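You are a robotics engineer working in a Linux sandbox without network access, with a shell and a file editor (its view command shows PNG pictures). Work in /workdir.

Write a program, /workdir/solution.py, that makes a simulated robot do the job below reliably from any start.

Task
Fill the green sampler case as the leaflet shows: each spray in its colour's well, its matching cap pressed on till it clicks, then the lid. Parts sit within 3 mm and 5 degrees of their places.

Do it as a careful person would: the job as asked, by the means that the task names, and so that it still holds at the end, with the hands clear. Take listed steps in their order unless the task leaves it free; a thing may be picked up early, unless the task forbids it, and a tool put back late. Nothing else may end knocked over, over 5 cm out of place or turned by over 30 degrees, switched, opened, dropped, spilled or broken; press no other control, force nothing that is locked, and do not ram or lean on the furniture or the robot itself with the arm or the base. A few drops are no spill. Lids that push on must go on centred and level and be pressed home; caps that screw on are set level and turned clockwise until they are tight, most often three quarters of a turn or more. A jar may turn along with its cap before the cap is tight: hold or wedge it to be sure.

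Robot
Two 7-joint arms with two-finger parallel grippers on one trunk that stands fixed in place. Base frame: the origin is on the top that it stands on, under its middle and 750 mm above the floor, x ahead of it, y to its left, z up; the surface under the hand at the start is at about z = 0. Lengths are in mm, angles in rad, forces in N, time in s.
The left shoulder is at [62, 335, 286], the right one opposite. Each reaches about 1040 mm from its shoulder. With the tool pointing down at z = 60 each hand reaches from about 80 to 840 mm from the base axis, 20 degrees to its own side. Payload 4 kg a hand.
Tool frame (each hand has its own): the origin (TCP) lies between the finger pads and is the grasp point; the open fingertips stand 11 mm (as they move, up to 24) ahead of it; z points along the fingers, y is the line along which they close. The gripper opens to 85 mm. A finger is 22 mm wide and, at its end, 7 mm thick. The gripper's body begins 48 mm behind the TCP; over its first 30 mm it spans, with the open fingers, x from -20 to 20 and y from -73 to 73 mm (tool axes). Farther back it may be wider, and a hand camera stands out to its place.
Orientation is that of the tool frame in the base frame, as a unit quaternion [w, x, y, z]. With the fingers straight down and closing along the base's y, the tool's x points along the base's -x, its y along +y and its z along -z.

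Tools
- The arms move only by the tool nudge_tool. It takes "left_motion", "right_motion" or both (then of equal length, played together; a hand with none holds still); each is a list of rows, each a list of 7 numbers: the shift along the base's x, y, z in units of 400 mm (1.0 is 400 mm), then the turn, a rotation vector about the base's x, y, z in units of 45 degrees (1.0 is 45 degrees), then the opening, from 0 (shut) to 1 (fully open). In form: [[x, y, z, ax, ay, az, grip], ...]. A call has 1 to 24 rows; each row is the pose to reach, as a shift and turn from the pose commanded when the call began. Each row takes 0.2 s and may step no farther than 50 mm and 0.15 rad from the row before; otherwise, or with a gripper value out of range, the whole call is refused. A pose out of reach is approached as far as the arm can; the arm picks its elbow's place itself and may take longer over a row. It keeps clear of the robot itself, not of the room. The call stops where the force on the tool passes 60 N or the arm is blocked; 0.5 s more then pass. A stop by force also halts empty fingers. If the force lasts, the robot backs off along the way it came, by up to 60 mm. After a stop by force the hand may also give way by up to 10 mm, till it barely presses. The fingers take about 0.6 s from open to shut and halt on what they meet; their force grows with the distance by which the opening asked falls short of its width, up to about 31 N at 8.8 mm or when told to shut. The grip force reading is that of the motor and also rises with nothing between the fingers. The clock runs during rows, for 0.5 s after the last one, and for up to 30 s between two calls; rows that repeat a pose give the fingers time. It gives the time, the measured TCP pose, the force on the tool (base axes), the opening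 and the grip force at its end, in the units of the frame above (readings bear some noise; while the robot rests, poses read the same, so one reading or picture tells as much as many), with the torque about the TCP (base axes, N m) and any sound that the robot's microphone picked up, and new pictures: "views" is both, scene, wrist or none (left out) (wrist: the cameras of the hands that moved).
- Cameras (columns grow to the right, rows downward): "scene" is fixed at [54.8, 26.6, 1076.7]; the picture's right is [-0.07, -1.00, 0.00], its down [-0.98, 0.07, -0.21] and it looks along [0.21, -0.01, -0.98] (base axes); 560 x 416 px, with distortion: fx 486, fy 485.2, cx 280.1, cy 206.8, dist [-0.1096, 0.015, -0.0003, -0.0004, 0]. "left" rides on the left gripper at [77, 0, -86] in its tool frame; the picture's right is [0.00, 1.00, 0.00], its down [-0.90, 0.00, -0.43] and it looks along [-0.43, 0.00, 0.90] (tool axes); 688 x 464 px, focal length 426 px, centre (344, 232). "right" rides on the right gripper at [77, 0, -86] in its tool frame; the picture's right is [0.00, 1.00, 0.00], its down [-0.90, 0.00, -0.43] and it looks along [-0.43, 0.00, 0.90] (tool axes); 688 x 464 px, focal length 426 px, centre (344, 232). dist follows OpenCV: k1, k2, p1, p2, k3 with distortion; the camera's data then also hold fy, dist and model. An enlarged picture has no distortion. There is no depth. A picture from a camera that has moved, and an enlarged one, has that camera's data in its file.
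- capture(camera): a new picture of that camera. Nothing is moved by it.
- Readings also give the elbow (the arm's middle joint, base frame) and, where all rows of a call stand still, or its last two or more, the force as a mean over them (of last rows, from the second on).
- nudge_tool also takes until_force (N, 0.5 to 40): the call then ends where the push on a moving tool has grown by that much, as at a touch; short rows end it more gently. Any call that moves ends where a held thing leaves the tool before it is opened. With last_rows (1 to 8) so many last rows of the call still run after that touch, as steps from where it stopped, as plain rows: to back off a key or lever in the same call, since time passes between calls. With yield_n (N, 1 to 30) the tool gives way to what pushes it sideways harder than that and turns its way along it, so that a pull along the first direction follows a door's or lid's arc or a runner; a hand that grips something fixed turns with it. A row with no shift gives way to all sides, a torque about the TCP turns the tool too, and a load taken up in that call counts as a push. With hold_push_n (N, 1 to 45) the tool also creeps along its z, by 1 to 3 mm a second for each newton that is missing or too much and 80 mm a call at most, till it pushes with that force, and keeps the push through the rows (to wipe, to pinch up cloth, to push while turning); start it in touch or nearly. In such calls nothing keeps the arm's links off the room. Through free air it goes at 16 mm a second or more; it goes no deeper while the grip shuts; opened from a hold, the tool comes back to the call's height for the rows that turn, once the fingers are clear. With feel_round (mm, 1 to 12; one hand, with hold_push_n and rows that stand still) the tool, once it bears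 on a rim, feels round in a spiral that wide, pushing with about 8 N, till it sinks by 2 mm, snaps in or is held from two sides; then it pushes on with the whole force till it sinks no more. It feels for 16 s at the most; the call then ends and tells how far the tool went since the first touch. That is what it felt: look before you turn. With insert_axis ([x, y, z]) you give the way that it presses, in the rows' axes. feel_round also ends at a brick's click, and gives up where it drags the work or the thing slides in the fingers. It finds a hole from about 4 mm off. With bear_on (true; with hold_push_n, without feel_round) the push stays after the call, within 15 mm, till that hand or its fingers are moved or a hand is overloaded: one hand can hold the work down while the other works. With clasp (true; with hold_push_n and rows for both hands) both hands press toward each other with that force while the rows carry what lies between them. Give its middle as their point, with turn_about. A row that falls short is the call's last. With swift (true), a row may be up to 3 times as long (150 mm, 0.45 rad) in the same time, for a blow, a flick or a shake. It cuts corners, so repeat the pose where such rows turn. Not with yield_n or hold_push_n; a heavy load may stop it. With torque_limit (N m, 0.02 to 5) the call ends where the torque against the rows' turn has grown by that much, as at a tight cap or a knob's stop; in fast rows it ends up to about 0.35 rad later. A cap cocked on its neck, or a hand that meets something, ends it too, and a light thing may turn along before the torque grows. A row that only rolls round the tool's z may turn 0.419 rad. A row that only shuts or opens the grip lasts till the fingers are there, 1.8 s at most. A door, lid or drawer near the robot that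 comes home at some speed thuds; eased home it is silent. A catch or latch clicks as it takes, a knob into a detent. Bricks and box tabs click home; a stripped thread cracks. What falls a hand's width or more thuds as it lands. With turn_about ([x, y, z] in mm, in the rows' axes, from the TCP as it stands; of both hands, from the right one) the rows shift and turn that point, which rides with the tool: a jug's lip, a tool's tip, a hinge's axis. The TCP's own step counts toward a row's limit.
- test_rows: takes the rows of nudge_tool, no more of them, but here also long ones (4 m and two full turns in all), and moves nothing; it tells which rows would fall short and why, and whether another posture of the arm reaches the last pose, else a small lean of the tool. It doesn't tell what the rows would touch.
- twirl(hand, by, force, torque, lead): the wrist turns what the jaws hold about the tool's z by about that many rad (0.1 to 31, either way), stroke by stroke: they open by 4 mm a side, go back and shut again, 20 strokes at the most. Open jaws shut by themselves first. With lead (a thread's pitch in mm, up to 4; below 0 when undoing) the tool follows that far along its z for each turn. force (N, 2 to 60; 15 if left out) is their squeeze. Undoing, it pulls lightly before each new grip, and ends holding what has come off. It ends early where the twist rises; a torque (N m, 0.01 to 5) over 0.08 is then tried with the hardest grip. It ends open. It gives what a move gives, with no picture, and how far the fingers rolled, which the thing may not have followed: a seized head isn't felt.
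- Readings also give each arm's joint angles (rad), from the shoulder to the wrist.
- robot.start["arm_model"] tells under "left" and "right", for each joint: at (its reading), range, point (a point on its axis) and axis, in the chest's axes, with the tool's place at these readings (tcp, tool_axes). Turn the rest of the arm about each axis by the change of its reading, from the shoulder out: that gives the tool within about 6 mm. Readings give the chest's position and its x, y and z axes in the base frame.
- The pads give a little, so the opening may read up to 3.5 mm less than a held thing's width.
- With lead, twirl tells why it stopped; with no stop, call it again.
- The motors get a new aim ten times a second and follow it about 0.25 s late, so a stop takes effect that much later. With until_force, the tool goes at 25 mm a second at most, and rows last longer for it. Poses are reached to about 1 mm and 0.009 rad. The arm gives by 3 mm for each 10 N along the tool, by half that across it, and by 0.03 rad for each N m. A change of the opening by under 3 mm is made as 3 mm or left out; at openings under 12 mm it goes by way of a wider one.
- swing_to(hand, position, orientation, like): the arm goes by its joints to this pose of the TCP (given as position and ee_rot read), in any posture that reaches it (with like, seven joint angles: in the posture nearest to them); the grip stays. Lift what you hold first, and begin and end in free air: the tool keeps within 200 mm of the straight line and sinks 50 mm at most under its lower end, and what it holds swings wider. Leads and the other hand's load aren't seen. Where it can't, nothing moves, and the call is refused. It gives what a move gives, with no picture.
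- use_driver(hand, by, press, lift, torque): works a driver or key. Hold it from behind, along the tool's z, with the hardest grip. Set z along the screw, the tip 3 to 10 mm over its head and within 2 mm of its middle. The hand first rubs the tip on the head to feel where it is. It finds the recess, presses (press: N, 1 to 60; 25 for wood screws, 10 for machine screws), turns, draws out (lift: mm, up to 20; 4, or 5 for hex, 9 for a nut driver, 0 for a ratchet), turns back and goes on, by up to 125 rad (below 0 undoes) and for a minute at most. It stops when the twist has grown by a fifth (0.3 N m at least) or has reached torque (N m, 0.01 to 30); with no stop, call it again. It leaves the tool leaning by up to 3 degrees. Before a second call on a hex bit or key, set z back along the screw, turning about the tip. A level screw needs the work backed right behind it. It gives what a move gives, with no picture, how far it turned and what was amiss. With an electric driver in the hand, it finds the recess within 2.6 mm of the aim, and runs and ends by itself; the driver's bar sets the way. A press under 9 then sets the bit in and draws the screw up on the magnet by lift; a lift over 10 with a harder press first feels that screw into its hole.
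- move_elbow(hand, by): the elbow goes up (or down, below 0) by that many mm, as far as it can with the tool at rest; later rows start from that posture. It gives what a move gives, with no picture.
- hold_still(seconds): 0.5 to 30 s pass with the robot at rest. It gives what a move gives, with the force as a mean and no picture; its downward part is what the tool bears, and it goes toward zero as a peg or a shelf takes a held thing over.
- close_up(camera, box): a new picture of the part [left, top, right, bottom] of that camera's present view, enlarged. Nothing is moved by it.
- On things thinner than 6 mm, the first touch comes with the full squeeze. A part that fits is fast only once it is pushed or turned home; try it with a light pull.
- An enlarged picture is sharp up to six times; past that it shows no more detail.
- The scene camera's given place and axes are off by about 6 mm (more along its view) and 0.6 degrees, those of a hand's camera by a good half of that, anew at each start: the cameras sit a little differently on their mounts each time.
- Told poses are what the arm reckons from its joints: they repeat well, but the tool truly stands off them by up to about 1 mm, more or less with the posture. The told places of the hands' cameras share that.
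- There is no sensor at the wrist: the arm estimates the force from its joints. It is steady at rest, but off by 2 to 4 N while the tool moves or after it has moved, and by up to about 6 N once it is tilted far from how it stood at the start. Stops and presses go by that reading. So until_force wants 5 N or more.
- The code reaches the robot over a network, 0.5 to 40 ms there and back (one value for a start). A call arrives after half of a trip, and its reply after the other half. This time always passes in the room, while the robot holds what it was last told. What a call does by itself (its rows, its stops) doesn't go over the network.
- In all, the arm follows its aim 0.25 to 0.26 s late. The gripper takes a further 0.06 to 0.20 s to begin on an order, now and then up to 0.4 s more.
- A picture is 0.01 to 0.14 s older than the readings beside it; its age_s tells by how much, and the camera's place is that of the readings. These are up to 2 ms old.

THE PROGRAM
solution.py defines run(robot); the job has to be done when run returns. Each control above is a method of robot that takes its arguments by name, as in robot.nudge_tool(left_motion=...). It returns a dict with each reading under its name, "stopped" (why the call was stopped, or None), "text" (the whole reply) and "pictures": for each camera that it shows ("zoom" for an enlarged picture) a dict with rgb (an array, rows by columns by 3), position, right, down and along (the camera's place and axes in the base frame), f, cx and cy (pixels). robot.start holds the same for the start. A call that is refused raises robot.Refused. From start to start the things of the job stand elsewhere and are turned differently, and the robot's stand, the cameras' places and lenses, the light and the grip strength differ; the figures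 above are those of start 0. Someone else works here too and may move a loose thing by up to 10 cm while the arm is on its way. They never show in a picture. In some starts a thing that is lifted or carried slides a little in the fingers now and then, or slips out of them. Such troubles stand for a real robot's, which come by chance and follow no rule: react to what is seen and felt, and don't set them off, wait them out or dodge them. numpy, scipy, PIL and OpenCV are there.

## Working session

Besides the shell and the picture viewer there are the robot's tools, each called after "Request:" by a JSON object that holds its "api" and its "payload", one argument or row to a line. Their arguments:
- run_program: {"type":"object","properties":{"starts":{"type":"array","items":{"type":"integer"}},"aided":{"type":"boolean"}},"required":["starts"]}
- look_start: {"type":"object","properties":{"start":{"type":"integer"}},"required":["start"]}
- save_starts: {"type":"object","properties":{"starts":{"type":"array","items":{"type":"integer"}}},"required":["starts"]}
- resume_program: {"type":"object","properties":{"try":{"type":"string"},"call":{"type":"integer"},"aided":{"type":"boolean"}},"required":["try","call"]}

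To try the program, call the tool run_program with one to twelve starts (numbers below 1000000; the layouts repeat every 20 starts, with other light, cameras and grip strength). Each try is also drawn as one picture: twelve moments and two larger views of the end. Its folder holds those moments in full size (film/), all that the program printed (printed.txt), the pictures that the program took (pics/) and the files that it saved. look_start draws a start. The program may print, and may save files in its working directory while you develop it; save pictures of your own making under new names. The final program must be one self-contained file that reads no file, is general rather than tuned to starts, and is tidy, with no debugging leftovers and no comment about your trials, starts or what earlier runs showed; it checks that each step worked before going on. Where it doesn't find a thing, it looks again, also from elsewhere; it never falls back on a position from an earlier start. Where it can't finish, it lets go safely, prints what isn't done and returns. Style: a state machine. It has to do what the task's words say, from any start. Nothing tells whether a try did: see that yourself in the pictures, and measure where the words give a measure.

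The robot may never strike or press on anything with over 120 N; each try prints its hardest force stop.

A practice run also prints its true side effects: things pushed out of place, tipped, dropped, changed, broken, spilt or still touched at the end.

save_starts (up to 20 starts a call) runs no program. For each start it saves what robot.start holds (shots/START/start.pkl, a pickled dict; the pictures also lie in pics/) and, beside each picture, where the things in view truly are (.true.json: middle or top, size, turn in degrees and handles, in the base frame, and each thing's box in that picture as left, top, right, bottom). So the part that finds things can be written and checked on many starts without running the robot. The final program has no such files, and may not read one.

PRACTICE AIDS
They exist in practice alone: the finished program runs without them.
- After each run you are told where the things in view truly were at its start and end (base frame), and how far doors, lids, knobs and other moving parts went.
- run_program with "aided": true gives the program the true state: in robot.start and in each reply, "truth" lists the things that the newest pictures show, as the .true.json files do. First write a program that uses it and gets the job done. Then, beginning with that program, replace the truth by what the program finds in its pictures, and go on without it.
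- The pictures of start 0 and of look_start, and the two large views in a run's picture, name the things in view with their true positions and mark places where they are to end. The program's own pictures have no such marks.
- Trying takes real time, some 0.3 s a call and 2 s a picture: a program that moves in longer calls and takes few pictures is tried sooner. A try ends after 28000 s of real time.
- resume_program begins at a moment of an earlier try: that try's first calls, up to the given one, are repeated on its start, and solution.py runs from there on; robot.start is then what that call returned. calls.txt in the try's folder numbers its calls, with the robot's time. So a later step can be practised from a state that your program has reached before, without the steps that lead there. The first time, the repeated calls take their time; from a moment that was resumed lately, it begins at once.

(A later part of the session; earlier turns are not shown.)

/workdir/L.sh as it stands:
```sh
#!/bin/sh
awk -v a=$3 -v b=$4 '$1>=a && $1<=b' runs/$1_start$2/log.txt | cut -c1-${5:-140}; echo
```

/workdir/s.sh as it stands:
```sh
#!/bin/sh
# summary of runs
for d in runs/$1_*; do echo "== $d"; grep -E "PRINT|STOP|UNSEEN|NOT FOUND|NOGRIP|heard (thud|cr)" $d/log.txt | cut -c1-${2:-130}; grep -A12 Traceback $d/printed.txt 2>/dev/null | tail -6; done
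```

Request:
{"api": "run_program", "payload": {
  "starts": [52,53,54,55,56,57,58,59,60,64,66,67],
  "aided": true
}}

```text
start 52: the program ran to its end; ended at 940 s after 482 calls; force stops 0; side effects: none; picture: runs/043_start52/film.png
truly, at the start (base frame, mm): sampler case middle [363.0, 16.0, 25.0], turned -96.0 degrees; foam insert middle [405.0, 352.0, 32.0], turned -14.0 degrees; sampler lid middle [404.0, -193.0, 44.0], turned -91.0 degrees; yellow sample spray middle [272.0, 201.0, 44.0], turned -91.0 degrees; pink sample spray middle [275.0, 345.0, 44.0], turned -91.0 degrees; purple sample spray middle [271.0, 153.0, 44.0], turned -91.0 degrees; blue sample spray middle [274.0, 297.0, 44.0], turned -91.0 degrees; orange sample spray middle [273.0, 249.0, 44.0], turned -91.0 degrees; yellow spray cap middle [305.0, 159.0, 18.0], turned 91.0 degrees; pink spray cap middle [242.0, -333.0, 9.0], turned 46.0 degrees; purple spray cap middle [334.0, -281.0, 18.0], turned 64.0 degrees; blue spray cap middle [476.0, -281.0, 9.0], turned -51.0 degrees; orange spray cap middle [170.0, -265.0, 8.0], turned 139.0 degrees; sampler leaflet middle [626.0, 88.0, 133.0], turned -92.0 degrees; sampler kit board middle [326.0, 44.0, 11.0], turned -91.0 degrees
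truly, at the end (base frame, mm): sampler case middle [367.0, 7.0, 25.0], turned -96.0 degrees; foam insert middle [368.0, 7.0, 35.0], turned -96.0 degrees; sampler lid middle [367.0, 7.0, 76.0], turned -96.0 degrees; yellow sample spray middle [375.0, 70.0, 67.0], turned -7.0 degrees; pink sample spray middle [371.0, 39.0, 67.0], turned 159.0 degrees; purple sample spray middle [368.0, 6.0, 67.0], turned -90.0 degrees; blue sample spray middle [364.0, -26.0, 67.0], turned 161.0 degrees; orange sample spray middle [361.0, -58.0, 67.0], turned -169.0 degrees; yellow spray cap middle [375.0, 70.0, 95.0], turned 88.0 degrees; pink spray cap middle [371.0, 39.0, 95.0], turned -81.0 degrees; purple spray cap middle [368.0, 6.0, 95.0], turned -80.0 degrees; blue spray cap middle [364.0, -26.0, 95.0], turned 99.0 degrees; orange spray cap middle [361.0, -58.0, 95.0], turned -131.0 degrees

start 53: the program ran to its end; ended at 985 s after 509 calls; force stops 0; side effects: none; picture: runs/043_start53/film.png
truly, at the start (base frame, mm): sampler case middle [368.0, 20.0, 25.0], turned 177.0 degrees; foam insert middle [398.0, 360.0, 32.0], turned -116.0 degrees; sampler lid middle [415.0, -188.0, 44.0], turned -88.0 degrees; yellow sample spray middle [262.0, 199.0, 44.0], turned -88.0 degrees; pink sample spray middle [258.0, 342.0, 44.0], turned -88.0 degrees; purple sample spray middle [264.0, 151.0, 44.0], turned -88.0 degrees; blue sample spray middle [259.0, 294.0, 44.0], turned -88.0 degrees; orange sample spray middle [261.0, 246.0, 44.0], turned -88.0 degrees; yellow spray cap middle [323.0, -246.0, 18.0], turned -54.0 degrees; pink spray cap middle [278.0, -309.0, 9.0], turned -13.0 degrees; purple spray cap middle [224.0, 173.0, 18.0], turned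 -60.0 degrees; blue spray cap middle [345.0, -150.0, 18.0], turned -131.0 degrees; orange spray cap middle [223.0, -240.0, 18.0], turned 12.0 degrees; sampler leaflet middle [600.0, 107.0, 133.0], turned -93.0 degrees; sampler kit board middle [325.0, 44.0, 11.0], turned -88.0 degrees
truly, at the end (base frame, mm): sampler case middle [378.0, 19.0, 25.0], turned 176.0 degrees; foam insert middle [379.0, 19.0, 35.0], turned -4.0 degrees; sampler lid middle [379.0, 20.0, 76.0], turned -4.0 degrees; yellow sample spray middle [315.0, 24.0, 67.0], turned -99.0 degrees; pink sample spray middle [348.0, 21.0, 67.0], turned -122.0 degrees; purple sample spray middle [380.0, 19.0, 67.0], turned 4.0 degrees; blue sample spray middle [412.0, 17.0, 67.0], turned -168.0 degrees; orange sample spray middle [444.0, 15.0, 67.0], turned -24.0 degrees; yellow spray cap middle [315.0, 24.0, 95.0], turned 161.0 degrees; pink spray cap middle [348.0, 21.0, 95.0], turned 11.0 degrees; purple spray cap middle [380.0, 19.0, 95.0], turned -18.0 degrees; blue spray cap middle [412.0, 17.0, 95.0], turned -19.0 degrees; orange spray cap middle [444.0, 15.0, 95.0], turned 72.0 degrees

start 54: the program ran to its end; ended at 886 s after 452 calls; force stops 0; side effects: none; picture: runs/043_start54/film.png
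truly, at the start (base frame, mm): sampler case middle [382.0, 42.0, 25.0], turned -132.0 degrees; foam insert middle [394.0, 206.0, 32.0], turned 144.0 degrees; sampler lid middle [405.0, -209.0, 44.0], turned -74.0 degrees; yellow sample spray middle [274.0, 200.0, 44.0], turned -90.0 degrees; pink sample spray middle [274.0, 344.0, 44.0], turned -90.0 degrees; purple sample spray middle [274.0, 152.0, 44.0], turned -90.0 degrees; blue sample spray middle [274.0, 296.0, 44.0], turned -90.0 degrees; orange sample spray middle [274.0, 248.0, 44.0], turned -90.0 degrees; yellow spray cap middle [250.0, -140.0, 18.0], turned -48.0 degrees; pink spray cap middle [233.0, -322.0, 9.0], turned 1.0 degrees; purple spray cap middle [185.0, -113.0, 11.0], turned 135.0 degrees; blue spray cap middle [185.0, -221.0, 8.0], turned 175.0 degrees; orange spray cap middle [318.0, -175.0, 18.0], turned 11.0 degrees; sampler leaflet middle [607.0, 32.0, 133.0], turned -87.0 degrees; sampler kit board middle [331.0, 44.0, 11.0], turned -90.0 degrees
truly, at the end (base frame, mm): sampler case middle [387.0, 50.0, 25.0], turned -132.0 degrees; foam insert middle [387.0, 51.0, 35.0], turned 48.0 degrees; sampler lid middle [387.0, 51.0, 76.0], turned 48.0 degrees; yellow sample spray middle [344.0, 4.0, 67.0], turned -6.0 degrees; pink sample spray middle [366.0, 28.0, 67.0], turned -59.0 degrees; purple sample spray middle [387.0, 51.0, 67.0], turned 48.0 degrees; blue sample spray middle [408.0, 75.0, 67.0], turned -53.0 degrees; orange sample spray middle [430.0, 98.0, 67.0], turned -25.0 degrees; yellow spray cap middle [344.0, 4.0, 95.0], turned -147.0 degrees; pink spray cap middle [366.0, 28.0, 95.0], turned 33.0 degrees; purple spray cap middle [387.0, 51.0, 95.0], turned 119.0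 degrees; blue spray cap middle [408.0, 75.0, 95.0], turned 33.0 degrees; orange spray cap middle [430.0, 98.0, 95.0], turned 83.0 degrees

start 55: the program ran to its end; ended at 867 s after 451 calls; force stops 0; side effects: none; picture: runs/043_start55/film.png
truly, at the start (base frame, mm): sampler case middle [223.0, 21.0, 25.0], turned 136.0 degrees; foam insert middle [351.0, 231.0, 32.0], turned 94.0 degrees; sampler lid middle [364.0, -205.0, 44.0], turned -91.0 degrees; yellow sample spray middle [229.0, 188.0, 44.0], turned -91.0 degrees; pink sample spray middle [231.0, 332.0, 44.0], turned -91.0 degrees; purple sample spray middle [229.0, 140.0, 44.0], turned -91.0 degrees; blue sample spray middle [231.0, 284.0, 44.0], turned -91.0 degrees; orange sample spray middle [230.0, 236.0, 44.0], turned -91.0 degrees; yellow spray cap middle [214.0, -168.0, 18.0], turned 20.0 degrees; pink spray cap middle [299.0, -303.0, 18.0], turned 17.0 degrees; purple spray cap middle [257.0, -111.0, 18.0], turned 6.0 degrees; blue spray cap middle [173.0, -117.0, 18.0], turned -108.0 degrees; orange spray cap middle [125.0, -277.0, 11.0], turned 161.0 degrees; sampler leaflet middle [548.0, -16.0, 133.0], turned -90.0 degrees; sampler kit board middle [285.0, 31.0, 11.0], turned -91.0 degrees
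truly, at the end (base frame, mm): sampler case middle [216.0, 24.0, 25.0], turned 136.0 degrees; foam insert middle [215.0, 24.0, 35.0], turned 136.0 degrees; sampler lid middle [215.0, 24.0, 76.0], turned 136.0 degrees; yellow sample spray middle [261.0, -21.0, 67.0], turned -9.0 degrees; pink sample spray middle [238.0, 2.0, 67.0], turned 119.0 degrees; purple sample spray middle [215.0, 24.0, 67.0], turned 37.0 degrees; blue sample spray middle [192.0, 47.0, 67.0], turned 97.0 degrees; orange sample spray middle [169.0, 70.0, 67.0], turned 66.0 degrees; yellow spray cap middle [261.0, -21.0, 95.0], turned -29.0 degrees; pink spray cap middle [238.0, 2.0, 95.0], turned 152.0 degrees; purple spray cap middle [215.0, 24.0, 95.0], turned 120.0 degrees; blue spray cap middle [192.0, 47.0, 95.0], turned 40.0 degrees; orange spray cap middle [169.0, 70.0, 95.0], turned -49.0 degrees

start 56: the program ran to its end; ended at 861 s after 440 calls; force stops 0; side effects: none; picture: runs/043_start56/film.png
truly, at the start (base frame, mm): sampler case middle [262.0, -9.0, 25.0], turned -15.0 degrees; foam insert middle [417.0, 302.0, 32.0], turned 93.0 degrees; sampler lid middle [414.0, -153.0, 44.0], turned 81.0 degrees; yellow sample spray middle [259.0, 202.0, 44.0], turned -91.0 degrees; pink sample spray middle [261.0, 346.0, 44.0], turned -91.0 degrees; purple sample spray middle [258.0, 154.0, 44.0], turned -91.0 degrees; blue sample spray middle [260.0, 298.0, 44.0], turned -91.0 degrees; orange sample spray middle [260.0, 250.0, 44.0], turned -91.0 degrees; yellow spray cap middle [334.0, 206.0, 18.0], turned -160.0 degrees; pink spray cap middle [301.0, -269.0, 18.0], turned 156.0 degrees; purple spray cap middle [287.0, -90.0, 18.0], turned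 148.0 degrees; blue spray cap middle [228.0, -308.0, 9.0], turned 101.0 degrees; orange spray cap middle [359.0, -317.0, 9.0], turned -59.0 degrees; sampler leaflet middle [585.0, 76.0, 133.0], turned -86.0 degrees; sampler kit board middle [314.0, 45.0, 11.0], turned -91.0 degrees
truly, at the end (base frame, mm): sampler case middle [267.0, -17.0, 25.0], turned -14.0 degrees; foam insert middle [266.0, -17.0, 35.0], turned -14.0 degrees; sampler lid middle [266.0, -17.0, 76.0], turned -14.0 degrees; yellow sample spray middle [204.0, -2.0, 67.0], turned 148.0 degrees; pink sample spray middle [236.0, -10.0, 67.0], turned -143.0 degrees; purple sample spray middle [267.0, -17.0, 67.0], turned -29.0 degrees; blue sample spray middle [298.0, -25.0, 67.0], turned -132.0 degrees; orange sample spray middle [329.0, -33.0, 67.0], turned -76.0 degrees; yellow spray cap middle [204.0, -2.0, 95.0], turned 41.0 degrees; pink spray cap middle [236.0, -10.0, 95.0], turned 0.0 degrees; purple spray cap middle [267.0, -17.0, 95.0], turned 1.0 degrees; blue spray cap middle [298.0, -25.0, 95.0], turned -15.0 degrees; orange spray cap middle [329.0, -33.0, 95.0], turned -101.0 degrees

start 57: the program ran to its end; ended at 840 s after 440 calls; force stops 0; side effects: none; picture: runs/043_start57/film.png
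truly, at the start (base frame, mm): sampler case middle [286.0, 78.0, 25.0], turned -24.0 degrees; foam insert middle [457.0, 355.0, 32.0], turned -141.0 degrees; sampler lid middle [480.0, -220.0, 43.0], turned -15.0 degrees; yellow sample spray middle [274.0, 206.0, 44.0], turned -90.0 degrees; pink sample spray middle [274.0, 350.0, 44.0], turned -90.0 degrees; purple sample spray middle [274.0, 158.0, 44.0], turned -90.0 degrees; blue sample spray middle [274.0, 302.0, 44.0], turned -90.0 degrees; orange sample spray middle [274.0, 254.0, 44.0], turned -90.0 degrees; yellow spray cap middle [363.0, -107.0, 18.0], turned 107.0 degrees; pink spray cap middle [447.0, -346.0, 9.0], turned -27.0 degrees; purple spray cap middle [204.0, 192.0, 18.0], turned -148.0 degrees; blue spray cap middle [291.0, -311.0, 9.0], turned 173.0 degrees; orange spray cap middle [325.0, -207.0, 18.0], turned -72.0 degrees; sampler leaflet middle [594.0, 53.0, 133.0], turned -88.0 degrees; sampler kit board middle [331.0, 50.0, 11.0], turned -90.0 degrees
truly, at the end (base frame, mm): sampler case middle [298.0, 77.0, 25.0], turned -23.0 degrees; foam insert middle [299.0, 78.0, 35.0], turned -23.0 degrees; sampler lid middle [300.0, 78.0, 76.0], turned -23.0 degrees; yellow sample spray middle [240.0, 104.0, 67.0], turned -88.0 degrees; pink sample spray middle [270.0, 90.0, 67.0], turned -133.0 degrees; purple sample spray middle [299.0, 77.0, 67.0], turned -117.0 degrees; blue sample spray middle [329.0, 64.0, 67.0], turned -124.0 degrees; orange sample spray middle [358.0, 53.0, 67.0], turned -94.0 degrees; yellow spray cap middle [240.0, 104.0, 95.0], turned 141.0 degrees; pink spray cap middle [270.0, 90.0, 95.0], turned 23.0 degrees; purple spray cap middle [299.0, 77.0, 95.0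], turned -9.0 degrees; blue spray cap middle [329.0, 64.0, 95.0], turned -38.0 degrees; orange spray cap middle [358.0, 53.0, 95.0], turned -8.0 degrees

start 58: the program ran to its end; ended at 896 s after 463 calls; force stops 0; side effects: none; picture: runs/043_start58/film.png
truly, at the start (base frame, mm): sampler case middle [370.0, 17.0, 25.0], turned -171.0 degrees; foam insert middle [407.0, 343.0, 32.0], turned -165.0 degrees; sampler lid middle [491.0, -215.0, 42.0], turned 177.0 degrees; yellow sample spray middle [274.0, 206.0, 44.0], turned -90.0 degrees; pink sample spray middle [274.0, 350.0, 44.0], turned -90.0 degrees; purple sample spray middle [274.0, 158.0, 44.0], turned -90.0 degrees; blue sample spray middle [274.0, 302.0, 44.0], turned -90.0 degrees; orange sample spray middle [274.0, 254.0, 44.0], turned -90.0 degrees; yellow spray cap middle [289.0, -279.0, 18.0], turned 50.0 degrees; pink spray cap middle [327.0, -313.0, 9.0], turned 131.0 degrees; purple spray cap middle [229.0, -222.0, 18.0], turned 86.0 degrees; blue spray cap middle [181.0, -89.0, 9.0], turned -75.0 degrees; orange spray cap middle [228.0, -120.0, 18.0], turned 116.0 degrees; sampler leaflet middle [621.0, 64.0, 133.0], turned -87.0 degrees; sampler kit board middle [331.0, 50.0, 11.0], turned -90.0 degrees
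truly, at the end (base frame, mm): sampler case middle [381.0, 22.0, 25.0], turned -171.0 degrees; foam insert middle [381.0, 22.0, 35.0], turned 9.0 degrees; sampler lid middle [381.0, 23.0, 76.0], turned -171.0 degrees; yellow sample spray middle [318.0, 12.0, 67.0], turned -44.0 degrees; pink sample spray middle [350.0, 17.0, 67.0], turned -102.0 degrees; purple sample spray middle [382.0, 22.0, 67.0], turned -1.0 degrees; blue sample spray middle [413.0, 27.0, 67.0], turned -89.0 degrees; orange sample spray middle [445.0, 33.0, 67.0], turned -62.0 degrees; yellow spray cap middle [318.0, 12.0, 95.0], turned -146.0 degrees; pink spray cap middle [350.0, 17.0, 95.0], turned 11.0 degrees; purple spray cap middle [382.0, 22.0, 95.0], turned -6.0 degrees; blue spray cap middle [413.0, 27.0, 95.0], turned 23.0 degrees; orange spray cap middle [445.0, 33.0, 95.0], turned -25.0 degrees

start 59: the program ran to its end; ended at 767 s after 412 calls; force stops 0; side effects: none; picture: runs/043_start59/film.png
truly, at the start (base frame, mm): sampler case middle [318.0, 13.0, 25.0], turned -89.0 degrees; foam insert middle [366.0, 270.0, 32.0], turned 62.0 degrees; sampler lid middle [397.0, -221.0, 44.0], turned -89.0 degrees; yellow sample spray middle [250.0, 168.0, 44.0], turned -89.0 degrees; pink sample spray middle [247.0, 312.0, 44.0], turned -89.0 degrees; purple sample spray middle [251.0, 120.0, 44.0], turned -89.0 degrees; blue sample spray middle [248.0, 264.0, 44.0], turned -89.0 degrees; orange sample spray middle [249.0, 216.0, 44.0], turned -89.0 degrees; yellow spray cap middle [200.0, -252.0, 18.0], turned -1.0 degrees; pink spray cap middle [335.0, -110.0, 18.0], turned 71.0 degrees; purple spray cap middle [199.0, -202.0, 18.0], turned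 57.0 degrees; blue spray cap middle [315.0, -220.0, 18.0], turned 63.0 degrees; orange spray cap middle [311.0, -355.0, 9.0], turned -132.0 degrees; sampler leaflet middle [623.0, -67.0, 133.0], turned -91.0 degrees; sampler kit board middle [310.0, 13.0, 11.0], turned -89.0 degrees
truly, at the end (base frame, mm): sampler case middle [316.0, 21.0, 25.0], turned -89.0 degrees; foam insert middle [316.0, 22.0, 35.0], turned 91.0 degrees; sampler lid middle [316.0, 23.0, 76.0], turned 91.0 degrees; yellow sample spray middle [317.0, -42.0, 67.0], turned 163.0 degrees; pink sample spray middle [317.0, -9.0, 67.0], turned 59.0 degrees; purple sample spray middle [316.0, 23.0, 67.0], turned 168.0 degrees; blue sample spray middle [315.0, 55.0, 67.0], turned -67.0 degrees; orange sample spray middle [315.0, 87.0, 67.0], turned 166.0 degrees; yellow spray cap middle [317.0, -42.0, 95.0], turned -133.0 degrees; pink spray cap middle [317.0, -9.0, 95.0], turned 76.0 degrees; purple spray cap middle [316.0, 23.0, 95.0], turned 75.0 degrees; blue spray cap middle [315.0, 55.0, 95.0], turned 155.0 degrees; orange spray cap middle [315.0, 87.0, 95.0], turned -108.0 degrees

start 60: the program ran to its end; ended at 844 s after 426 calls; force stops 0; side effects: none; picture: runs/043_start60/film.png
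truly, at the start (base frame, mm): sampler case middle [284.0, 73.0, 25.0], turned -162.0 degrees; foam insert middle [469.0, 359.0, 32.0], turned -129.0 degrees; sampler lid middle [417.0, -188.0, 44.0], turned -90.0 degrees; yellow sample spray middle [275.0, 202.0, 44.0], turned -90.0 degrees; purple sample spray middle [275.0, 154.0, 44.0], turned -90.0 degrees; orange sample spray middle [275.0, 250.0, 44.0], turned -90.0 degrees; yellow spray cap middle [361.0, -80.0, 18.0], turned -169.0 degrees; pink spray cap middle [226.0, -283.0, 18.0], turned 167.0 degrees; purple spray cap middle [175.0, -137.0, 8.0], turned -166.0 degrees; blue spray cap middle [364.0, -289.0, 18.0], turned -174.0 degrees; orange spray cap middle [177.0, -55.0, 9.0], turned 172.0 degrees; sampler leaflet middle [622.0, 0.0, 133.0], turned -87.0 degrees; sampler kit board middle [333.0, 46.0, 11.0], turned -90.0 degrees
truly, at the end (base frame, mm): sampler case middle [280.0, 75.0, 25.0], turned -162.0 degrees; foam insert middle [281.0, 76.0, 35.0], turned -162.0 degrees; sampler lid middle [281.0, 76.0, 76.0], turned 18.0 degrees; yellow sample spray middle [341.0, 96.0, 67.0], turned 112.0 degrees; pink sample spray middle [311.0, 85.0, 67.0], turned 107.0 degrees; purple sample spray middle [281.0, 76.0, 67.0], turned -145.0 degrees; blue sample spray middle [250.0, 66.0, 67.0], turned 105.0 degrees; orange sample spray middle [220.0, 55.0, 67.0], turned 144.0 degrees; yellow spray cap middle [341.0, 96.0, 95.0], turned -16.0 degrees; pink spray cap middle [311.0, 85.0, 95.0], turned -147.0 degrees; purple spray cap middle [281.0, 76.0, 95.0], turned -167.0 degrees; blue spray cap middle [250.0, 66.0, 95.0], turned -57.0 degrees; orange spray cap middle [220.0, 55.0, 95.0], turned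 -133.0 degrees

start 64: the program ran to its end; ended at 869 s after 419 calls; force stops 0; side effects: none; picture: runs/043_start64/film.png
truly, at the start (base frame, mm): sampler case middle [280.0, 39.0, 25.0], turned -44.0 degrees; foam insert middle [388.0, 359.0, 32.0], turned -102.0 degrees; sampler lid middle [388.0, -180.0, 44.0], turned -91.0 degrees; yellow sample spray middle [258.0, 214.0, 44.0], turned -91.0 degrees; pink sample spray middle [262.0, 358.0, 44.0], turned -91.0 degrees; purple sample spray middle [257.0, 166.0, 44.0], turned -91.0 degrees; blue sample spray middle [260.0, 310.0, 44.0], turned -91.0 degrees; orange sample spray middle [259.0, 262.0, 44.0], turned -91.0 degrees; yellow spray cap middle [196.0, -208.0, 18.0], turned 175.0 degrees; pink spray cap middle [185.0, -264.0, 18.0], turned -62.0 degrees; purple spray cap middle [303.0, -75.0, 18.0], turned -6.0 degrees; blue spray cap middle [292.0, -269.0, 18.0], turned -25.0 degrees; orange spray cap middle [243.0, -309.0, 9.0], turned -8.0 degrees; sampler leaflet middle [608.0, 41.0, 133.0], turned -95.0 degrees; sampler kit board middle [311.0, 57.0, 11.0], turned -91.0 degrees
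truly, at the end (base frame, mm): sampler case middle [269.0, 41.0, 25.0], turned -44.0 degrees; foam insert middle [269.0, 42.0, 35.0], turned 136.0 degrees; sampler lid middle [268.0, 42.0, 76.0], turned 136.0 degrees; yellow sample spray middle [315.0, -2.0, 67.0], turned 120.0 degrees; pink sample spray middle [291.0, 20.0, 67.0], turned 57.0 degrees; purple sample spray middle [268.0, 41.0, 67.0], turned -178.0 degrees; blue sample spray middle [245.0, 64.0, 67.0], turned 91.0 degrees; orange sample spray middle [222.0, 86.0, 67.0], turned -110.0 degrees; yellow spray cap middle [315.0, -2.0, 95.0], turned -29.0 degrees; pink spray cap middle [291.0, 20.0, 95.0], turned -149.0 degrees; purple spray cap middle [268.0, 41.0, 95.0], turned -144.0 degrees; blue spray cap middle [245.0, 64.0, 95.0], turned -159.0 degrees; orange spray cap middle [222.0, 86.0, 95.0], turned 131.0 degrees

start 66: the program ran to its end; ended at 819 s after 430 calls; force stops 0; side effects: none; picture: runs/043_start66/film.png
truly, at the start (base frame, mm): sampler case middle [378.0, 52.0, 25.0], turned 93.0 degrees; foam insert middle [406.0, 319.0, 32.0], turned 99.0 degrees; sampler lid middle [384.0, -212.0, 44.0], turned -94.0 degrees; yellow sample spray middle [271.0, 160.0, 44.0], turned -89.0 degrees; pink sample spray middle [269.0, 304.0, 44.0], turned -89.0 degrees; purple sample spray middle [272.0, 112.0, 44.0], turned -89.0 degrees; blue sample spray middle [270.0, 256.0, 44.0], turned -89.0 degrees; orange sample spray middle [270.0, 208.0, 44.0], turned -89.0 degrees; pink spray cap middle [326.0, -379.0, 8.0], turned -13.0 degrees; purple spray cap middle [452.0, -319.0, 18.0], turned 90.0 degrees; blue spray cap middle [264.0, -263.0, 18.0], turned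 -40.0 degrees; orange spray cap middle [391.0, -347.0, 8.0], turned -123.0 degrees; sampler leaflet middle [593.0, 89.0, 133.0], turned -88.0 degrees; sampler kit board middle [332.0, 5.0, 11.0], turned -89.0 degrees
truly, at the end (base frame, mm): sampler case middle [379.0, 57.0, 25.0], turned 94.0 degrees; foam insert middle [379.0, 58.0, 35.0], turned 94.0 degrees; sampler lid middle [384.0, -212.0, 44.0], turned -94.0 degrees; yellow sample spray middle [384.0, -6.0, 67.0], turned 99.0 degrees; purple sample spray middle [380.0, 58.0, 67.0], turned -17.0 degrees; blue sample spray middle [378.0, 90.0, 67.0], turned -11.0 degrees; orange sample spray middle [375.0, 121.0, 67.0], turned 34.0 degrees; yellow spray cap middle [384.0, -6.0, 95.0], turned -18.0 degrees; pink spray cap middle [382.0, 26.0, 95.0], turned 160.0 degrees; purple spray cap middle [380.0, 58.0, 95.0], turned 179.0 degrees; blue spray cap middle [378.0, 90.0, 95.0], turned 78.0 degrees; orange spray cap middle [391.0, -347.0, 8.0], turned -123.0 degrees

start 67: the program ran to its end; ended at 757 s after 390 calls; force stops 0; side effects: none; picture: runs/043_start67/film.png
truly, at the start (base frame, mm): sampler case middle [310.0, 35.0, 25.0], turned -163.0 degrees; foam insert middle [387.0, 332.0, 32.0], turned -3.0 degrees; sampler lid middle [388.0, -180.0, 44.0], turned -94.0 degrees; yellow sample spray middle [272.0, 219.0, 44.0], turned -94.0 degrees; pink sample spray middle [281.0, 363.0, 44.0], turned -94.0 degrees; purple sample spray middle [269.0, 171.0, 44.0], turned -94.0 degrees; blue sample spray middle [278.0, 315.0, 44.0], turned -94.0 degrees; orange sample spray middle [275.0, 267.0, 44.0], turned -94.0 degrees; yellow spray cap middle [218.0,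 173.0, 18.0], turned -147.0 degrees; pink spray cap middle [225.0, -316.0, 9.0], turned -115.0 degrees; purple spray cap middle [283.0, -257.0, 18.0], turned -179.0 degrees; blue spray cap middle [208.0, -244.0, 18.0], turned 169.0 degrees; orange spray cap middle [191.0, -56.0, 18.0], turned 85.0 degrees; sampler leaflet middle [608.0, 46.0, 133.0], turned -88.0 degrees; sampler kit board middle [320.0, 60.0, 11.0], turned -94.0 degrees
truly, at the end (base frame, mm): sampler case middle [320.0, 33.0, 25.0], turned -162.0 degrees; foam insert middle [320.0, 32.0, 35.0], turned 18.0 degrees; sampler lid middle [320.0, 32.0, 76.0], turned -162.0 degrees; yellow sample spray middle [259.0, 12.0, 67.0], turned -128.0 degrees; pink sample spray middle [290.0, 22.0, 67.0], turned -96.0 degrees; purple sample spray middle [321.0, 32.0, 67.0], turned 7.0 degrees; blue sample spray middle [351.0, 42.0, 67.0], turned -84.0 degrees; orange sample spray middle [381.0, 51.0, 67.0], turned -53.0 degrees; yellow spray cap middle [259.0, 12.0, 95.0], turned -157.0 degrees; pink spray cap middle [290.0, 22.0, 95.0], turned 17.0 degrees; purple spray cap middle [321.0, 32.0, 95.0], turned 3.0 degrees; blue spray cap middle [351.0, 42.0, 95.0], turned -77.0 degrees; orange spray cap middle [381.0, 51.0, 95.0], turned 62.0 degrees
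```

```bash
cd /workdir; ./s.sh 043 110 | grep -v -E "filled|UNSEEN.* 0.00 |STOP"
```

```text
== runs/043_start52
804 PRINT Trouble: the right arm could not rise (stopped in row 9 (right hand): the held thing left the tool; 
882   UNSEEN lid 0.05 0.01 [ 1.5 14.  -0.2 -0.5  0.1  1.1] err [88.7 13.1 -1.2] k119
882 PRINT Trouble: the lid is not where it was.
== runs/043_start53
262 PRINT Trouble: the blue spray did not go home.
276 PRINT Trouble: the blue spray did not go home.
404 PRINT Trouble: the yellow cap did not go home.
== runs/043_start54
== runs/043_start55
583   UNSEEN purple cap 0.20 0.36 [ 1.9  0.7  0.  -0.  -0.   0.4] err [ 5.9  3.7 -0.5] k079
583 PRINT Trouble: the purple cap is not where it was.
== runs/043_start56
== runs/043_start57
378 PRINT Trouble: the yellow cap did not go home.
792   UNSEEN lid 0.02 -0.17 [-0.5  2.7 -0.  -0.5  0.   2.1] err [-83.2  59.    4.7] k111
792 PRINT Trouble: the lid is not where it was.
== runs/043_start58
417 PRINT Trouble: the yellow cap did not go home.
433 PRINT Trouble: the yellow cap did not go home.
== runs/043_start59
78 PRINT Trouble: the insert is not where it was.
== runs/043_start60
== runs/043_start64
== runs/043_start66
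378 heard thud
378 PRINT Trouble: the right arm stopped short (stopped in row 19 (right hand): the held thing left the tool; 
429 heard thud
429 PRINT Trouble: the left arm stopped short (stopped in row 12 (left hand): the held thing left the tool; th
782 PRINT Trouble: the open end of the orange cap is in doubt.
785 PRINT Trouble: the open end of the orange cap is in doubt.
787 PRINT Trouble: the open end of the orange cap is in doubt.
789 PRINT Trouble: the open end of the orange cap is in doubt.
795 PRINT Trouble: the open end of the orange cap is in doubt.
798 PRINT Trouble: the open end of the orange cap is in doubt.
800 PRINT Trouble: the open end of the orange cap is in doubt.
802 PRINT Trouble: the open end of the orange cap is in doubt.
812 PRINT Trouble: the open end of the orange cap is in doubt.
819 PRINT Not in place: orange cap, lid.
== runs/043_start67
```

```bash
cd /workdir && ls && wc -l src/* && ./L.sh 043 66 740 830 200
```

```text
L.sh
__pycache__
build.sh
core.py
data.py
dbg.py
ed.py
fake.py
kin0.py
lib0.py
mont.py
my
pics
runs
s.sh
shots
solution.py
src
start0
t_5.py
t_ba.py
t_bore.py
t_box.py
t_cal.py
t_cal2.py
t_caps.py
t_carry.py
t_col.py
t_cov.py
t_dims.py
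t_dims2.py
t_dims3.py
t_find.py
t_fing.py
t_hand.py
t_held.py
t_insp.py
t_joint.py
t_kin.py
t_leaf.py
t_lid.py
t_map.py
t_ov.py
t_plan.py
t_rings.py
t_room.py
t_sp.py
t_survey.py
t_survey2.py
t_tint.py
t_trav.py
t_vp.py
t_wb.py
t_weak.py
t_why.py
tf.sh
x_1.py
x_2.py
x_3.py
x_4.py
x_5.py
x_6.py
x_7.py
x_8.py
x_9.py
x_debug.py
x_drop.py
x_meas.py
x_note.py
x_survey.py
  106 src/a_base.py
   99 src/b_parts.py
  260 src/c_fit.py
   54 src/d_see.py
  373 src/d_things.py
  399 src/e_arm.py
   77 src/f_scene.py
  194 src/g_steps.py
  110 src/h_plan.py
  345 src/i_job.py
 2017 total
744   see blue cap 0.78 1.54 [ 0.2 -0.2  0.   0.1  0.1 -0.3] err [ 0.7 -0.7 -0.9] k105
750   grip 1.00 64 [ 0.4  0.   0.4  0.1 -0.1 -0.2] 16.30 err [ 0.2 -0.4  0.2] k106
750 PLACE blue cap #388
765   see blue spray 0.95 1.64 [ 0.  -1.9 -0.3 -0.7 -0.2  0. ] err [-0.2 -1.1 -0.9] k107 k108
768   grip 1.00 64 [ 0.  0.  0. -0.  0.  0.] 16.30 err [ 0.5  0.3 -0.6] k109
779 heard snap
779   felt 20 h -3.51
780   seat True [-0.4  0.3 -3.3  0.1 -0.3  0. ] [-0.8  2.4  0.5]
782 VERIFY blue cap #406
782   see blue cap 1.00 1.36 [  0.1   0.9   3.3  -0.2  -0.  -15. ] err [-0.4 -1.  -0.9] k110
782 INSPECT orange cap #407
782 PRINT Trouble: the open end of the orange cap is in doubt.
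782 RECOVER orange cap #407
785 INSPECT orange cap #409
785 PRINT Trouble: the open end of the orange cap is in doubt.
785 RECOVER orange cap #409
787 INSPECT orange cap #411
787 PRINT Trouble: the open end of the orange cap is in doubt.
787 RECOVER orange cap #411
789 INSPECT orange cap #413
789 PRINT Trouble: the open end of the orange cap is in doubt.
789 RECOVER orange cap #413
792 REVIEW orange cap #415
795   UNSEEN lid 0.00 -0.00 [0. 0. 0. 0. 0. 0.] err [ 1.2 -0.4 -1.2] k111
795   seek lid False 0.00 [ 385.2 -212.4   42.8] err [ 1.2 -0.4 -1.2] k112
795   UNSEEN orange cap 0.00 -0.00 [0. 0. 0. 0. 0. 0.] err [0.6 0.  0.4] k113
795   seek orange cap False 0.28 [ 391.6 -347.     8.4] err [0.6 0.  0.4] k114
795 INSPECT orange cap #417
795 PRINT Trouble: the open end of the orange cap is in doubt.
795 RECOVER orange cap #417
798 INSPECT orange cap #419
798 PRINT Trouble: the open end of the orange cap is in doubt.
798 RECOVER orange cap #419
800 INSPECT orange cap #421
800 PRINT Trouble: the open end of the orange cap is in doubt.
800 RECOVER orange cap #421
802 INSPECT orange cap #423
802 PRINT Trouble: the open end of the orange cap is in doubt.
802 RECOVER orange cap #423
804 REVIEW orange cap #425
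812   UNSEEN lid 0.00 -0.00 [0. 0. 0. 0. 0. 0.] err [ 1.2 -0.4 -1.2] k115
812   seek lid False 0.00 [ 385.2 -212.4   42.8] err [ 1.2 -0.4 -1.2] k116
812   UNSEEN orange cap 0.00 -0.00 [0. 0. 0. 0. 0. 0.] err [0.6 0.  0.4] k117
812   seek orange cap False 0.45 [ 391.6 -347.     8.4] err [0.6 0.  0.4] k118
812 INSPECT orange cap #428
812 PRINT Trouble: the open end of the orange cap is in doubt.
812 GIVE_UP orange cap #428
812 real time 1480.46
819 PRINT Not in place: orange cap, lid.
```

```bash
cd /workdir && cat src/i_job.py
```

```text
# --------------------------------------------------------------------------- the job

State = enum.Enum("State", "SURVEY CHOOSE SEARCH INSPECT PICK SET_DOWN PLACE VERIFY RECOVER REVIEW FINISH GIVE_UP END")


class Job:
    """The state machine: each state is the method of its name and returns the next state."""

    STATIONS = ((350, 210, 390, 0, 25), (380, 210, 310), (330, 210, 310, 55, -8))
    PATIENCE = 14  # troubles within one step before the job is given up
    ASIDE = ((0, 0), (0, 0), (0.8, 0), (-0.8, 0), (0, 0.8), (0, -0.8))  # where one try after the other aims

    def __init__(self, robot):
        self.link, self.scene = Link(robot), Scene()
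        self.arms = [Arm(self.link, "left"), Arm(self.link, "right")]
        self.planner, scene = Planner(self.scene, self.arms), self.scene
        self.steps = ([InsertStep(scene, scene.insert, scene.case)]
                      + [SprayStep(scene, spray, scene.insert) for spray in scene.sprays]
                      + [CapStep(scene, cap, spray) for cap, spray in zip(scene.caps, scene.sprays)]
                      + [LidStep(scene, scene.lid, scene.insert)])
        self.step, self.arm, self.rest = self.steps[0], self.arms[0], None
        self.troubles, self.misses, self.touched = 0, 0, False

    def run(self, state=State.SURVEY):
        while state is not State.END:
            try:
                state = getattr(self, state.name.lower())()
            except Trouble as trouble:
                print(f"Trouble: {trouble}.")
                self.troubles += 1
                self.planner.doubt = 0.4 * (self.troubles - 1)
                state = State.RECOVER
            if self.troubles > self.PATIENCE and state is not State.END:
                state = State.GIVE_UP

    # ---- what the states share

    def other(self, arm):
        return self.arms[arm is self.arms[0]]

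    def world(self, arm):
        """All that an arm keeps clear of on its way."""
        other = self.other(arm)
        solids = self.scene.obstacles() if self.scene.leaflet.seen else FIXTURES + [Solid(shift(620, 0, 135), (340, 700, 270))]
        return solids + [TABLE, LOOSE] + other.model.solids(other.joints)

    def go(self, arm, target, purpose=None):
        """Takes an arm to a pose; if it fails, that pose, or the one it was to lead to, is shunned."""
        try:
            arm.travel(target, self.world(arm))
        except Trouble:
            self.planner.shunned.append((arm, target if purpose is None else purpose))
            raise

    def go_above(self, target):
        self.go(self.arm, self.arm.hover(target, self.scene.ground()), target)

    def descend(self, target, short):
        """Goes straight down till just short of a pose; if the hand or its load meets something, that pose is shunned."""
        if self.arm.feel(moved(target, short * Z), 8):
            self.planner.shunned.append((self.arm, target))
            self.touched = True
            raise Trouble(f"the {self.arm.name} hand was stopped on its way down")

    def park(self, arm):
        if norm(arm.pose[:3, 3] - arm.parking[:3, 3]) > 10:
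            self.go(arm, arm.parking)

    def engage(self, arm):
        """Makes this the working arm, with the other one out of its way."""
        self.park(self.other(arm))
        self.arm = arm

    def sight(self, thing):
        view = self.arm.look(thing.place, thing.size.max() + 25).among(self.scene.screens(thing))
        return view.among([self.arm.held.solid(self.arm.load)]) if self.arm.held else view

    def confirm(self, thing, views, slack=None):
        if not self.scene.see(thing, views, slack=slack):
            self.scene.lose(thing)
            raise Trouble(f"the {thing.name} is not where it was")

    def locate(self, fixture, views):
        frame, _ = fixture.find(views, None)
        if frame is None:
            raise Trouble(f"the {fixture.name} is not to be seen")
        self.scene.move(fixture, frame)

    def take_camera(self, *wanted):
        """Takes a camera to a lookout, if one is in reach; an arm that holds something does the looking itself."""
        choice = self.planner.lookout([self.arm] + [self.other(self.arm)] * (not self.arm.held), *wanted)
        if choice:
            self.engage(choice[0])
            self.go(*choice)
        return bool(choice)

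    def overview(self, point):
        """A wide picture from above a point, in a list, if one can be had; with no point, from where the hand is."""
        if point is not None and not self.take_camera(point * (1, 1, 0), [330 * Z] + cone(330, 20)):
            return []
        return [self.arm.look().without([self.arm.held.solid(self.arm.load)] if self.arm.held else [])]

    def look_at(self, thing, above, *choices):
        """An enlarged picture that shows all of a thing above some height, from the first choice of offsets that allows it."""
        corners, screens = thing.solid().corners(), self.scene.screens(thing)
        corners = corners[corners[:, 2] > above]
        for offsets in choices:
            if self.take_camera(thing.place, [offset for offset in offsets
                                              if not any(solid.blocks(corners, thing.place + offset).any() for solid in screens)]):
                return self.sight(thing)
        return None

    def study(self, thing, views, choices):
        """Adds a close look to these views, if one can be had, and finds the thing anew in them."""
        view = self.look_at(thing, 0, *choices)
        if view:
            views = views + [view]
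            frame, _ = thing.find(views, self.scene.board)
            thing.frame = thing.frame if frame is None else frame
            self.confirm(thing, views)
        return views

    def measure_grip(self):
        """Measures the held thing in the fingers; says whether it was seen there."""
        arm, thing = self.arm, self.arm.held
        if not self.step.is_held(arm):
            raise Trouble(f"the {thing.name} is not in the fingers")
        view = arm.look(arm.load[:3, 3], thing.size.max() + 20).among(self.scene.obstacles())
        grip = thing.in_hand(arm.grip, view.from_tool(), arm.gap)
        arm.grip = arm.grip if grip is None else grip
        return grip is not None

    def check_grip(self):
        if not self.measure_grip():
            self.misses += 2
            raise Trouble(f"the {self.arm.held.name} sits badly in the fingers")

    def let_go(self):
        arm, thing = self.arm, self.arm.held
        opening = arm.width + RELEASE
        thing.frame, thing.seen, arm.held = arm.load, True, None
        arm.set_opening(opening)
        arm.lift_clear(self.scene.ground())

    # ---- the states

    def survey(self):
        """Calibrates both cameras and finds the board, the leaflet and all parts that are in sight."""
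        scene, order = self.scene, sorted(self.arms, key=lambda arm: arm.side * arm.pose[1, 3])
        shots = {arm: [(arm.snap(), arm.pose)] for arm in order}
        for arm in order:
            arm.opening = OPEN
            arm.line(raised(arm.aim, 350), settle=0)
        for place, arm in itertools.product(self.STATIONS, order):
            self.go(arm, moved(station(arm, *place), self.planner.dice.uniform(-8, 8, 3) * min(self.troubles, 4)))
            shots[arm].append((arm.snap(), arm.pose))
        for arm in order:
            arm.calibrate(shots[arm])
        overviews = [arm.view(shots[arm][1][0]) for arm in order]
        self.locate(scene.board, overviews)
        for arm, view in zip(order, overviews):
            arm.balance(view, scene.board)
        views = {arm: [arm.view(picture) for picture, _ in shots[arm][1:]] for arm in order}
        self.locate(scene.leaflet, [views[arm][0] for arm in order])
        for arm in order:
            arm.mount = sharpen_mount(views[arm], scene.board)
        everything = sum(views.values(), [])
        scene.board.frame = scene.board.refine(scene.board.frame, everything)[0]
        for thing in scene.parts:
            scene.seek(thing, everything)
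        return State.CHOOSE

    def choose(self):
        """Decides what the first step that is not done needs next."""
        if not self.step.done and self.step.base.seen and self.step.is_home():
            self.step.conclude()
        step = next((step for step in self.steps if not step.done), None)
        if step is None:
            return State.FINISH
        if step is not self.step:
            self.step, self.troubles, self.planner.doubt, self.planner.shunned = step, 0, 0.0, []
        if not step.base.seen or not (step.thing.seen or self.arm.held):
            return State.SEARCH
        if self.arm.held:
            return State.PLACE if self.rest is None and self.misses < 4 else State.SET_DOWN
        return State.PICK if step.thing.oriented else State.INSPECT

    def search(self):
        """Looks for the missing base or thing: from here, over its last place, then all over the table."""
        thing = self.step.thing if self.step.base.seen else self.scene.anchor(self.step.base)
        last = thing.place * (1, 1, 0)
        far = sorted(grid((170, 420), (-480, -240, 0, 240, 480), (0,)), key=lambda point: norm(point - last))
        views = []
        for point in [None, last, last + 120 * Y, last - 120 * Y] + far:
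            for view in self.overview(point):
                views.append(view)
                if self.scene.seek(thing, views[-3:]):
                    return State.CHOOSE
        self.troubles += self.PATIENCE // 3
        raise Trouble(f"the {thing.name} is not to be found")

    def inspect(self):
        """Looks at a cap from above, to learn how it lies, and at one end, to learn which is the open one."""
        cap = self.step.thing
        views = self.study(cap, [], [cone(distance, slant, 12) for distance, slant in ((210, 17), (300, 27))])
        if cap.lies():
            views = self.study(cap, views, [
                [offset for offset in cone(distance, slant, 36) if abs(unit(offset * (1, 1, 0)) @ cap.frame[:3, 2]) > least]
                for distance, slant, least in ((210, 45, 0.99), (210, 35, 0.8), (300, 40, 0.6), (400, 30, 0.6))])
        if views:
            cap.orient(views[-1])
        if not cap.oriented:
            raise Trouble(f"the open end of the {cap.name} is in doubt")
        return State.CHOOSE

    def pick(self):
        step, thing = self.step, self.step.thing
        _, arm, thing.frame, hold, self.rest = self.planner.plan(step, self.arm)
        self.engage(arm)
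        arm.opening, self.misses = thing.width(hold) + step.spare, 0
        self.go_above(thing.frame @ hold)
        self.confirm(thing, [self.sight(thing)])
        arm.line(raised(thing.frame @ hold, arm.aim[2, 3]))
        self.descend(thing.frame @ hold, 2)
        view = self.sight(thing)
        if view.reaches(thing.place[None]).all():
            self.confirm(thing, [view])
        arm.steer(thing.frame @ hold)
        arm.set_opening(step.closed)
        grip = inv(arm.pose) @ thing.frame
        arm.held, arm.grip, thing.seen = thing, pose(inv(hold)[:3, :3], grip[:3, 3] * (1, 0, 1)), False
        arm.lift_clear(self.scene.ground())
        self.check_grip()
        return State.CHOOSE

    def set_down(self):
        """Lays the held thing on a free place, to take it anew."""
        arm, planned = self.arm, self.rest is not None
        rest, self.rest, self.misses = self.rest if planned else self.planner.rest(self.step, arm), None, 4
        self.troubles += 1
        self.go_above(rest @ inv(arm.grip))
        if planned:
            self.check_grip()
        self.descend(rest @ inv(arm.grip), 12)
        arm.feel(rest @ inv(arm.grip), 6, 1.5)
        self.let_go()
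        self.step.thing.frame = rest
        self.step.thing.oriented = planned or type(self.step.thing).oriented
        self.confirm(self.step.thing, [self.sight(self.step.thing)])
        return State.CHOOSE

    def place(self):
        """Measures the base and the grip, and seats the held thing."""
        step, arm = self.step, self.arm
        goal, cost = self.planner.goal(step, arm, inv(arm.grip))
        if not np.isfinite(cost):
            return State.SET_DOWN
        self.misses, views = self.misses + 1, []
        for viewpoint in self.planner.viewpoints(step, arm, goal):
            self.go(arm, viewpoint, goal @ inv(arm.grip))
            views.append(self.sight(step.base))
        self.confirm(step.base, views, step.base_slack)
        goal = step.goal_like(goal)
        goal = level(goal[:3, 3], heading(goal)) @ shift(*self.ASIDE[step.tries % len(self.ASIDE)])
        self.go_above(goal @ inv(arm.grip))
        self.descend(goal @ inv(arm.grip), step.entry + 10)
        self.check_grip()
        step.tries += 1
        if not step.seat(arm, goal):
            raise Trouble(f"the {step.thing.name} did not go home")
        if not step.clicked:
            self.measure_grip()
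            if arm.load[2, 3] - goal[2, 3] > 3.5:
                raise Trouble(f"the {step.thing.name} stuck on its way home")
        self.let_go()
        return State.VERIFY

    def verify(self):
        """Looks whether the thing that was let go over its base is home."""
        step, thing = self.step, self.step.thing
        thing.seen, view = False, self.sight(thing)
        for slant in (25, 45, None):
            if view and self.scene.see(thing, [view], step.guesses(), SEATED) and step.is_home():
                return State.CHOOSE
            view = slant and self.look_at(thing, thing.place[2], cone(150 + thing.size.max(), slant, 12))
        raise Trouble(f"the {thing.name} is not in its place")

    def recover(self):
        """Takes stock after a trouble and gets the hand into free air."""
        arm, step = self.arm, self.step
        for each in self.arms:
            each.aim = each.pose
        if not self.scene.leaflet.seen:
            return State.SURVEY
        dropped = arm.held and not step.is_held(arm)
        if dropped:
            step.thing.frame, arm.held = arm.load, None
        if not arm.held:
            arm.set_opening(max(arm.opening, step.thing.size[1] + RELEASE))
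        arm.lift_clear(self.scene.ground())
        if arm.held and self.misses < 4:
            self.check_grip()
        if dropped and norm((step.thing.place - step.goals()[0][:3, 3])[:2]) < 12:
            step.thing.frame = moved(step.thing.frame, (step.goals()[0][2, 3] - step.thing.place[2]) * Z)
            return State.VERIFY
        return State.REVIEW if self.touched or self.troubles % 4 == 0 else State.CHOOSE

    def review(self):
        """Looks whether a loose thing has come into the way."""
        scene, self.touched = self.scene, False
        for view in self.overview(self.arm.aim[:3, 3]):
            for thing in scene.parts:
                if thing not in scene.packed + [self.arm.held] and not scene.see(thing, [view.among(scene.screens(thing))]):
                    scene.seek(thing, [view])
        return State.CHOOSE

    def finish(self):
        self.park(self.arm)
        print("The sampler case is filled and closed.")
        return State.END

    def give_up(self):
        """Sets down what is held, gets the hand clear and says what is left to do."""
        arm = self.arm
        arm.aim = arm.pose
        if arm.held and not self.step.is_held(arm):
            arm.held = None
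        if arm.held:
            with contextlib.suppress(Trouble):
                arm.lift_clear(self.scene.ground())
                self.set_down()
        with contextlib.suppress(Trouble):
            if arm.held:
                arm.lower(arm.load[2, 3], 8, 5)
                self.let_go()
            arm.lift_clear(self.scene.ground())
            self.park(arm)
        print("Not in place: " + (", ".join(step.thing.name for step in self.steps if not step.done) or "nothing") + ".")
        return State.END


def run(robot):
    Job(robot).run()
```

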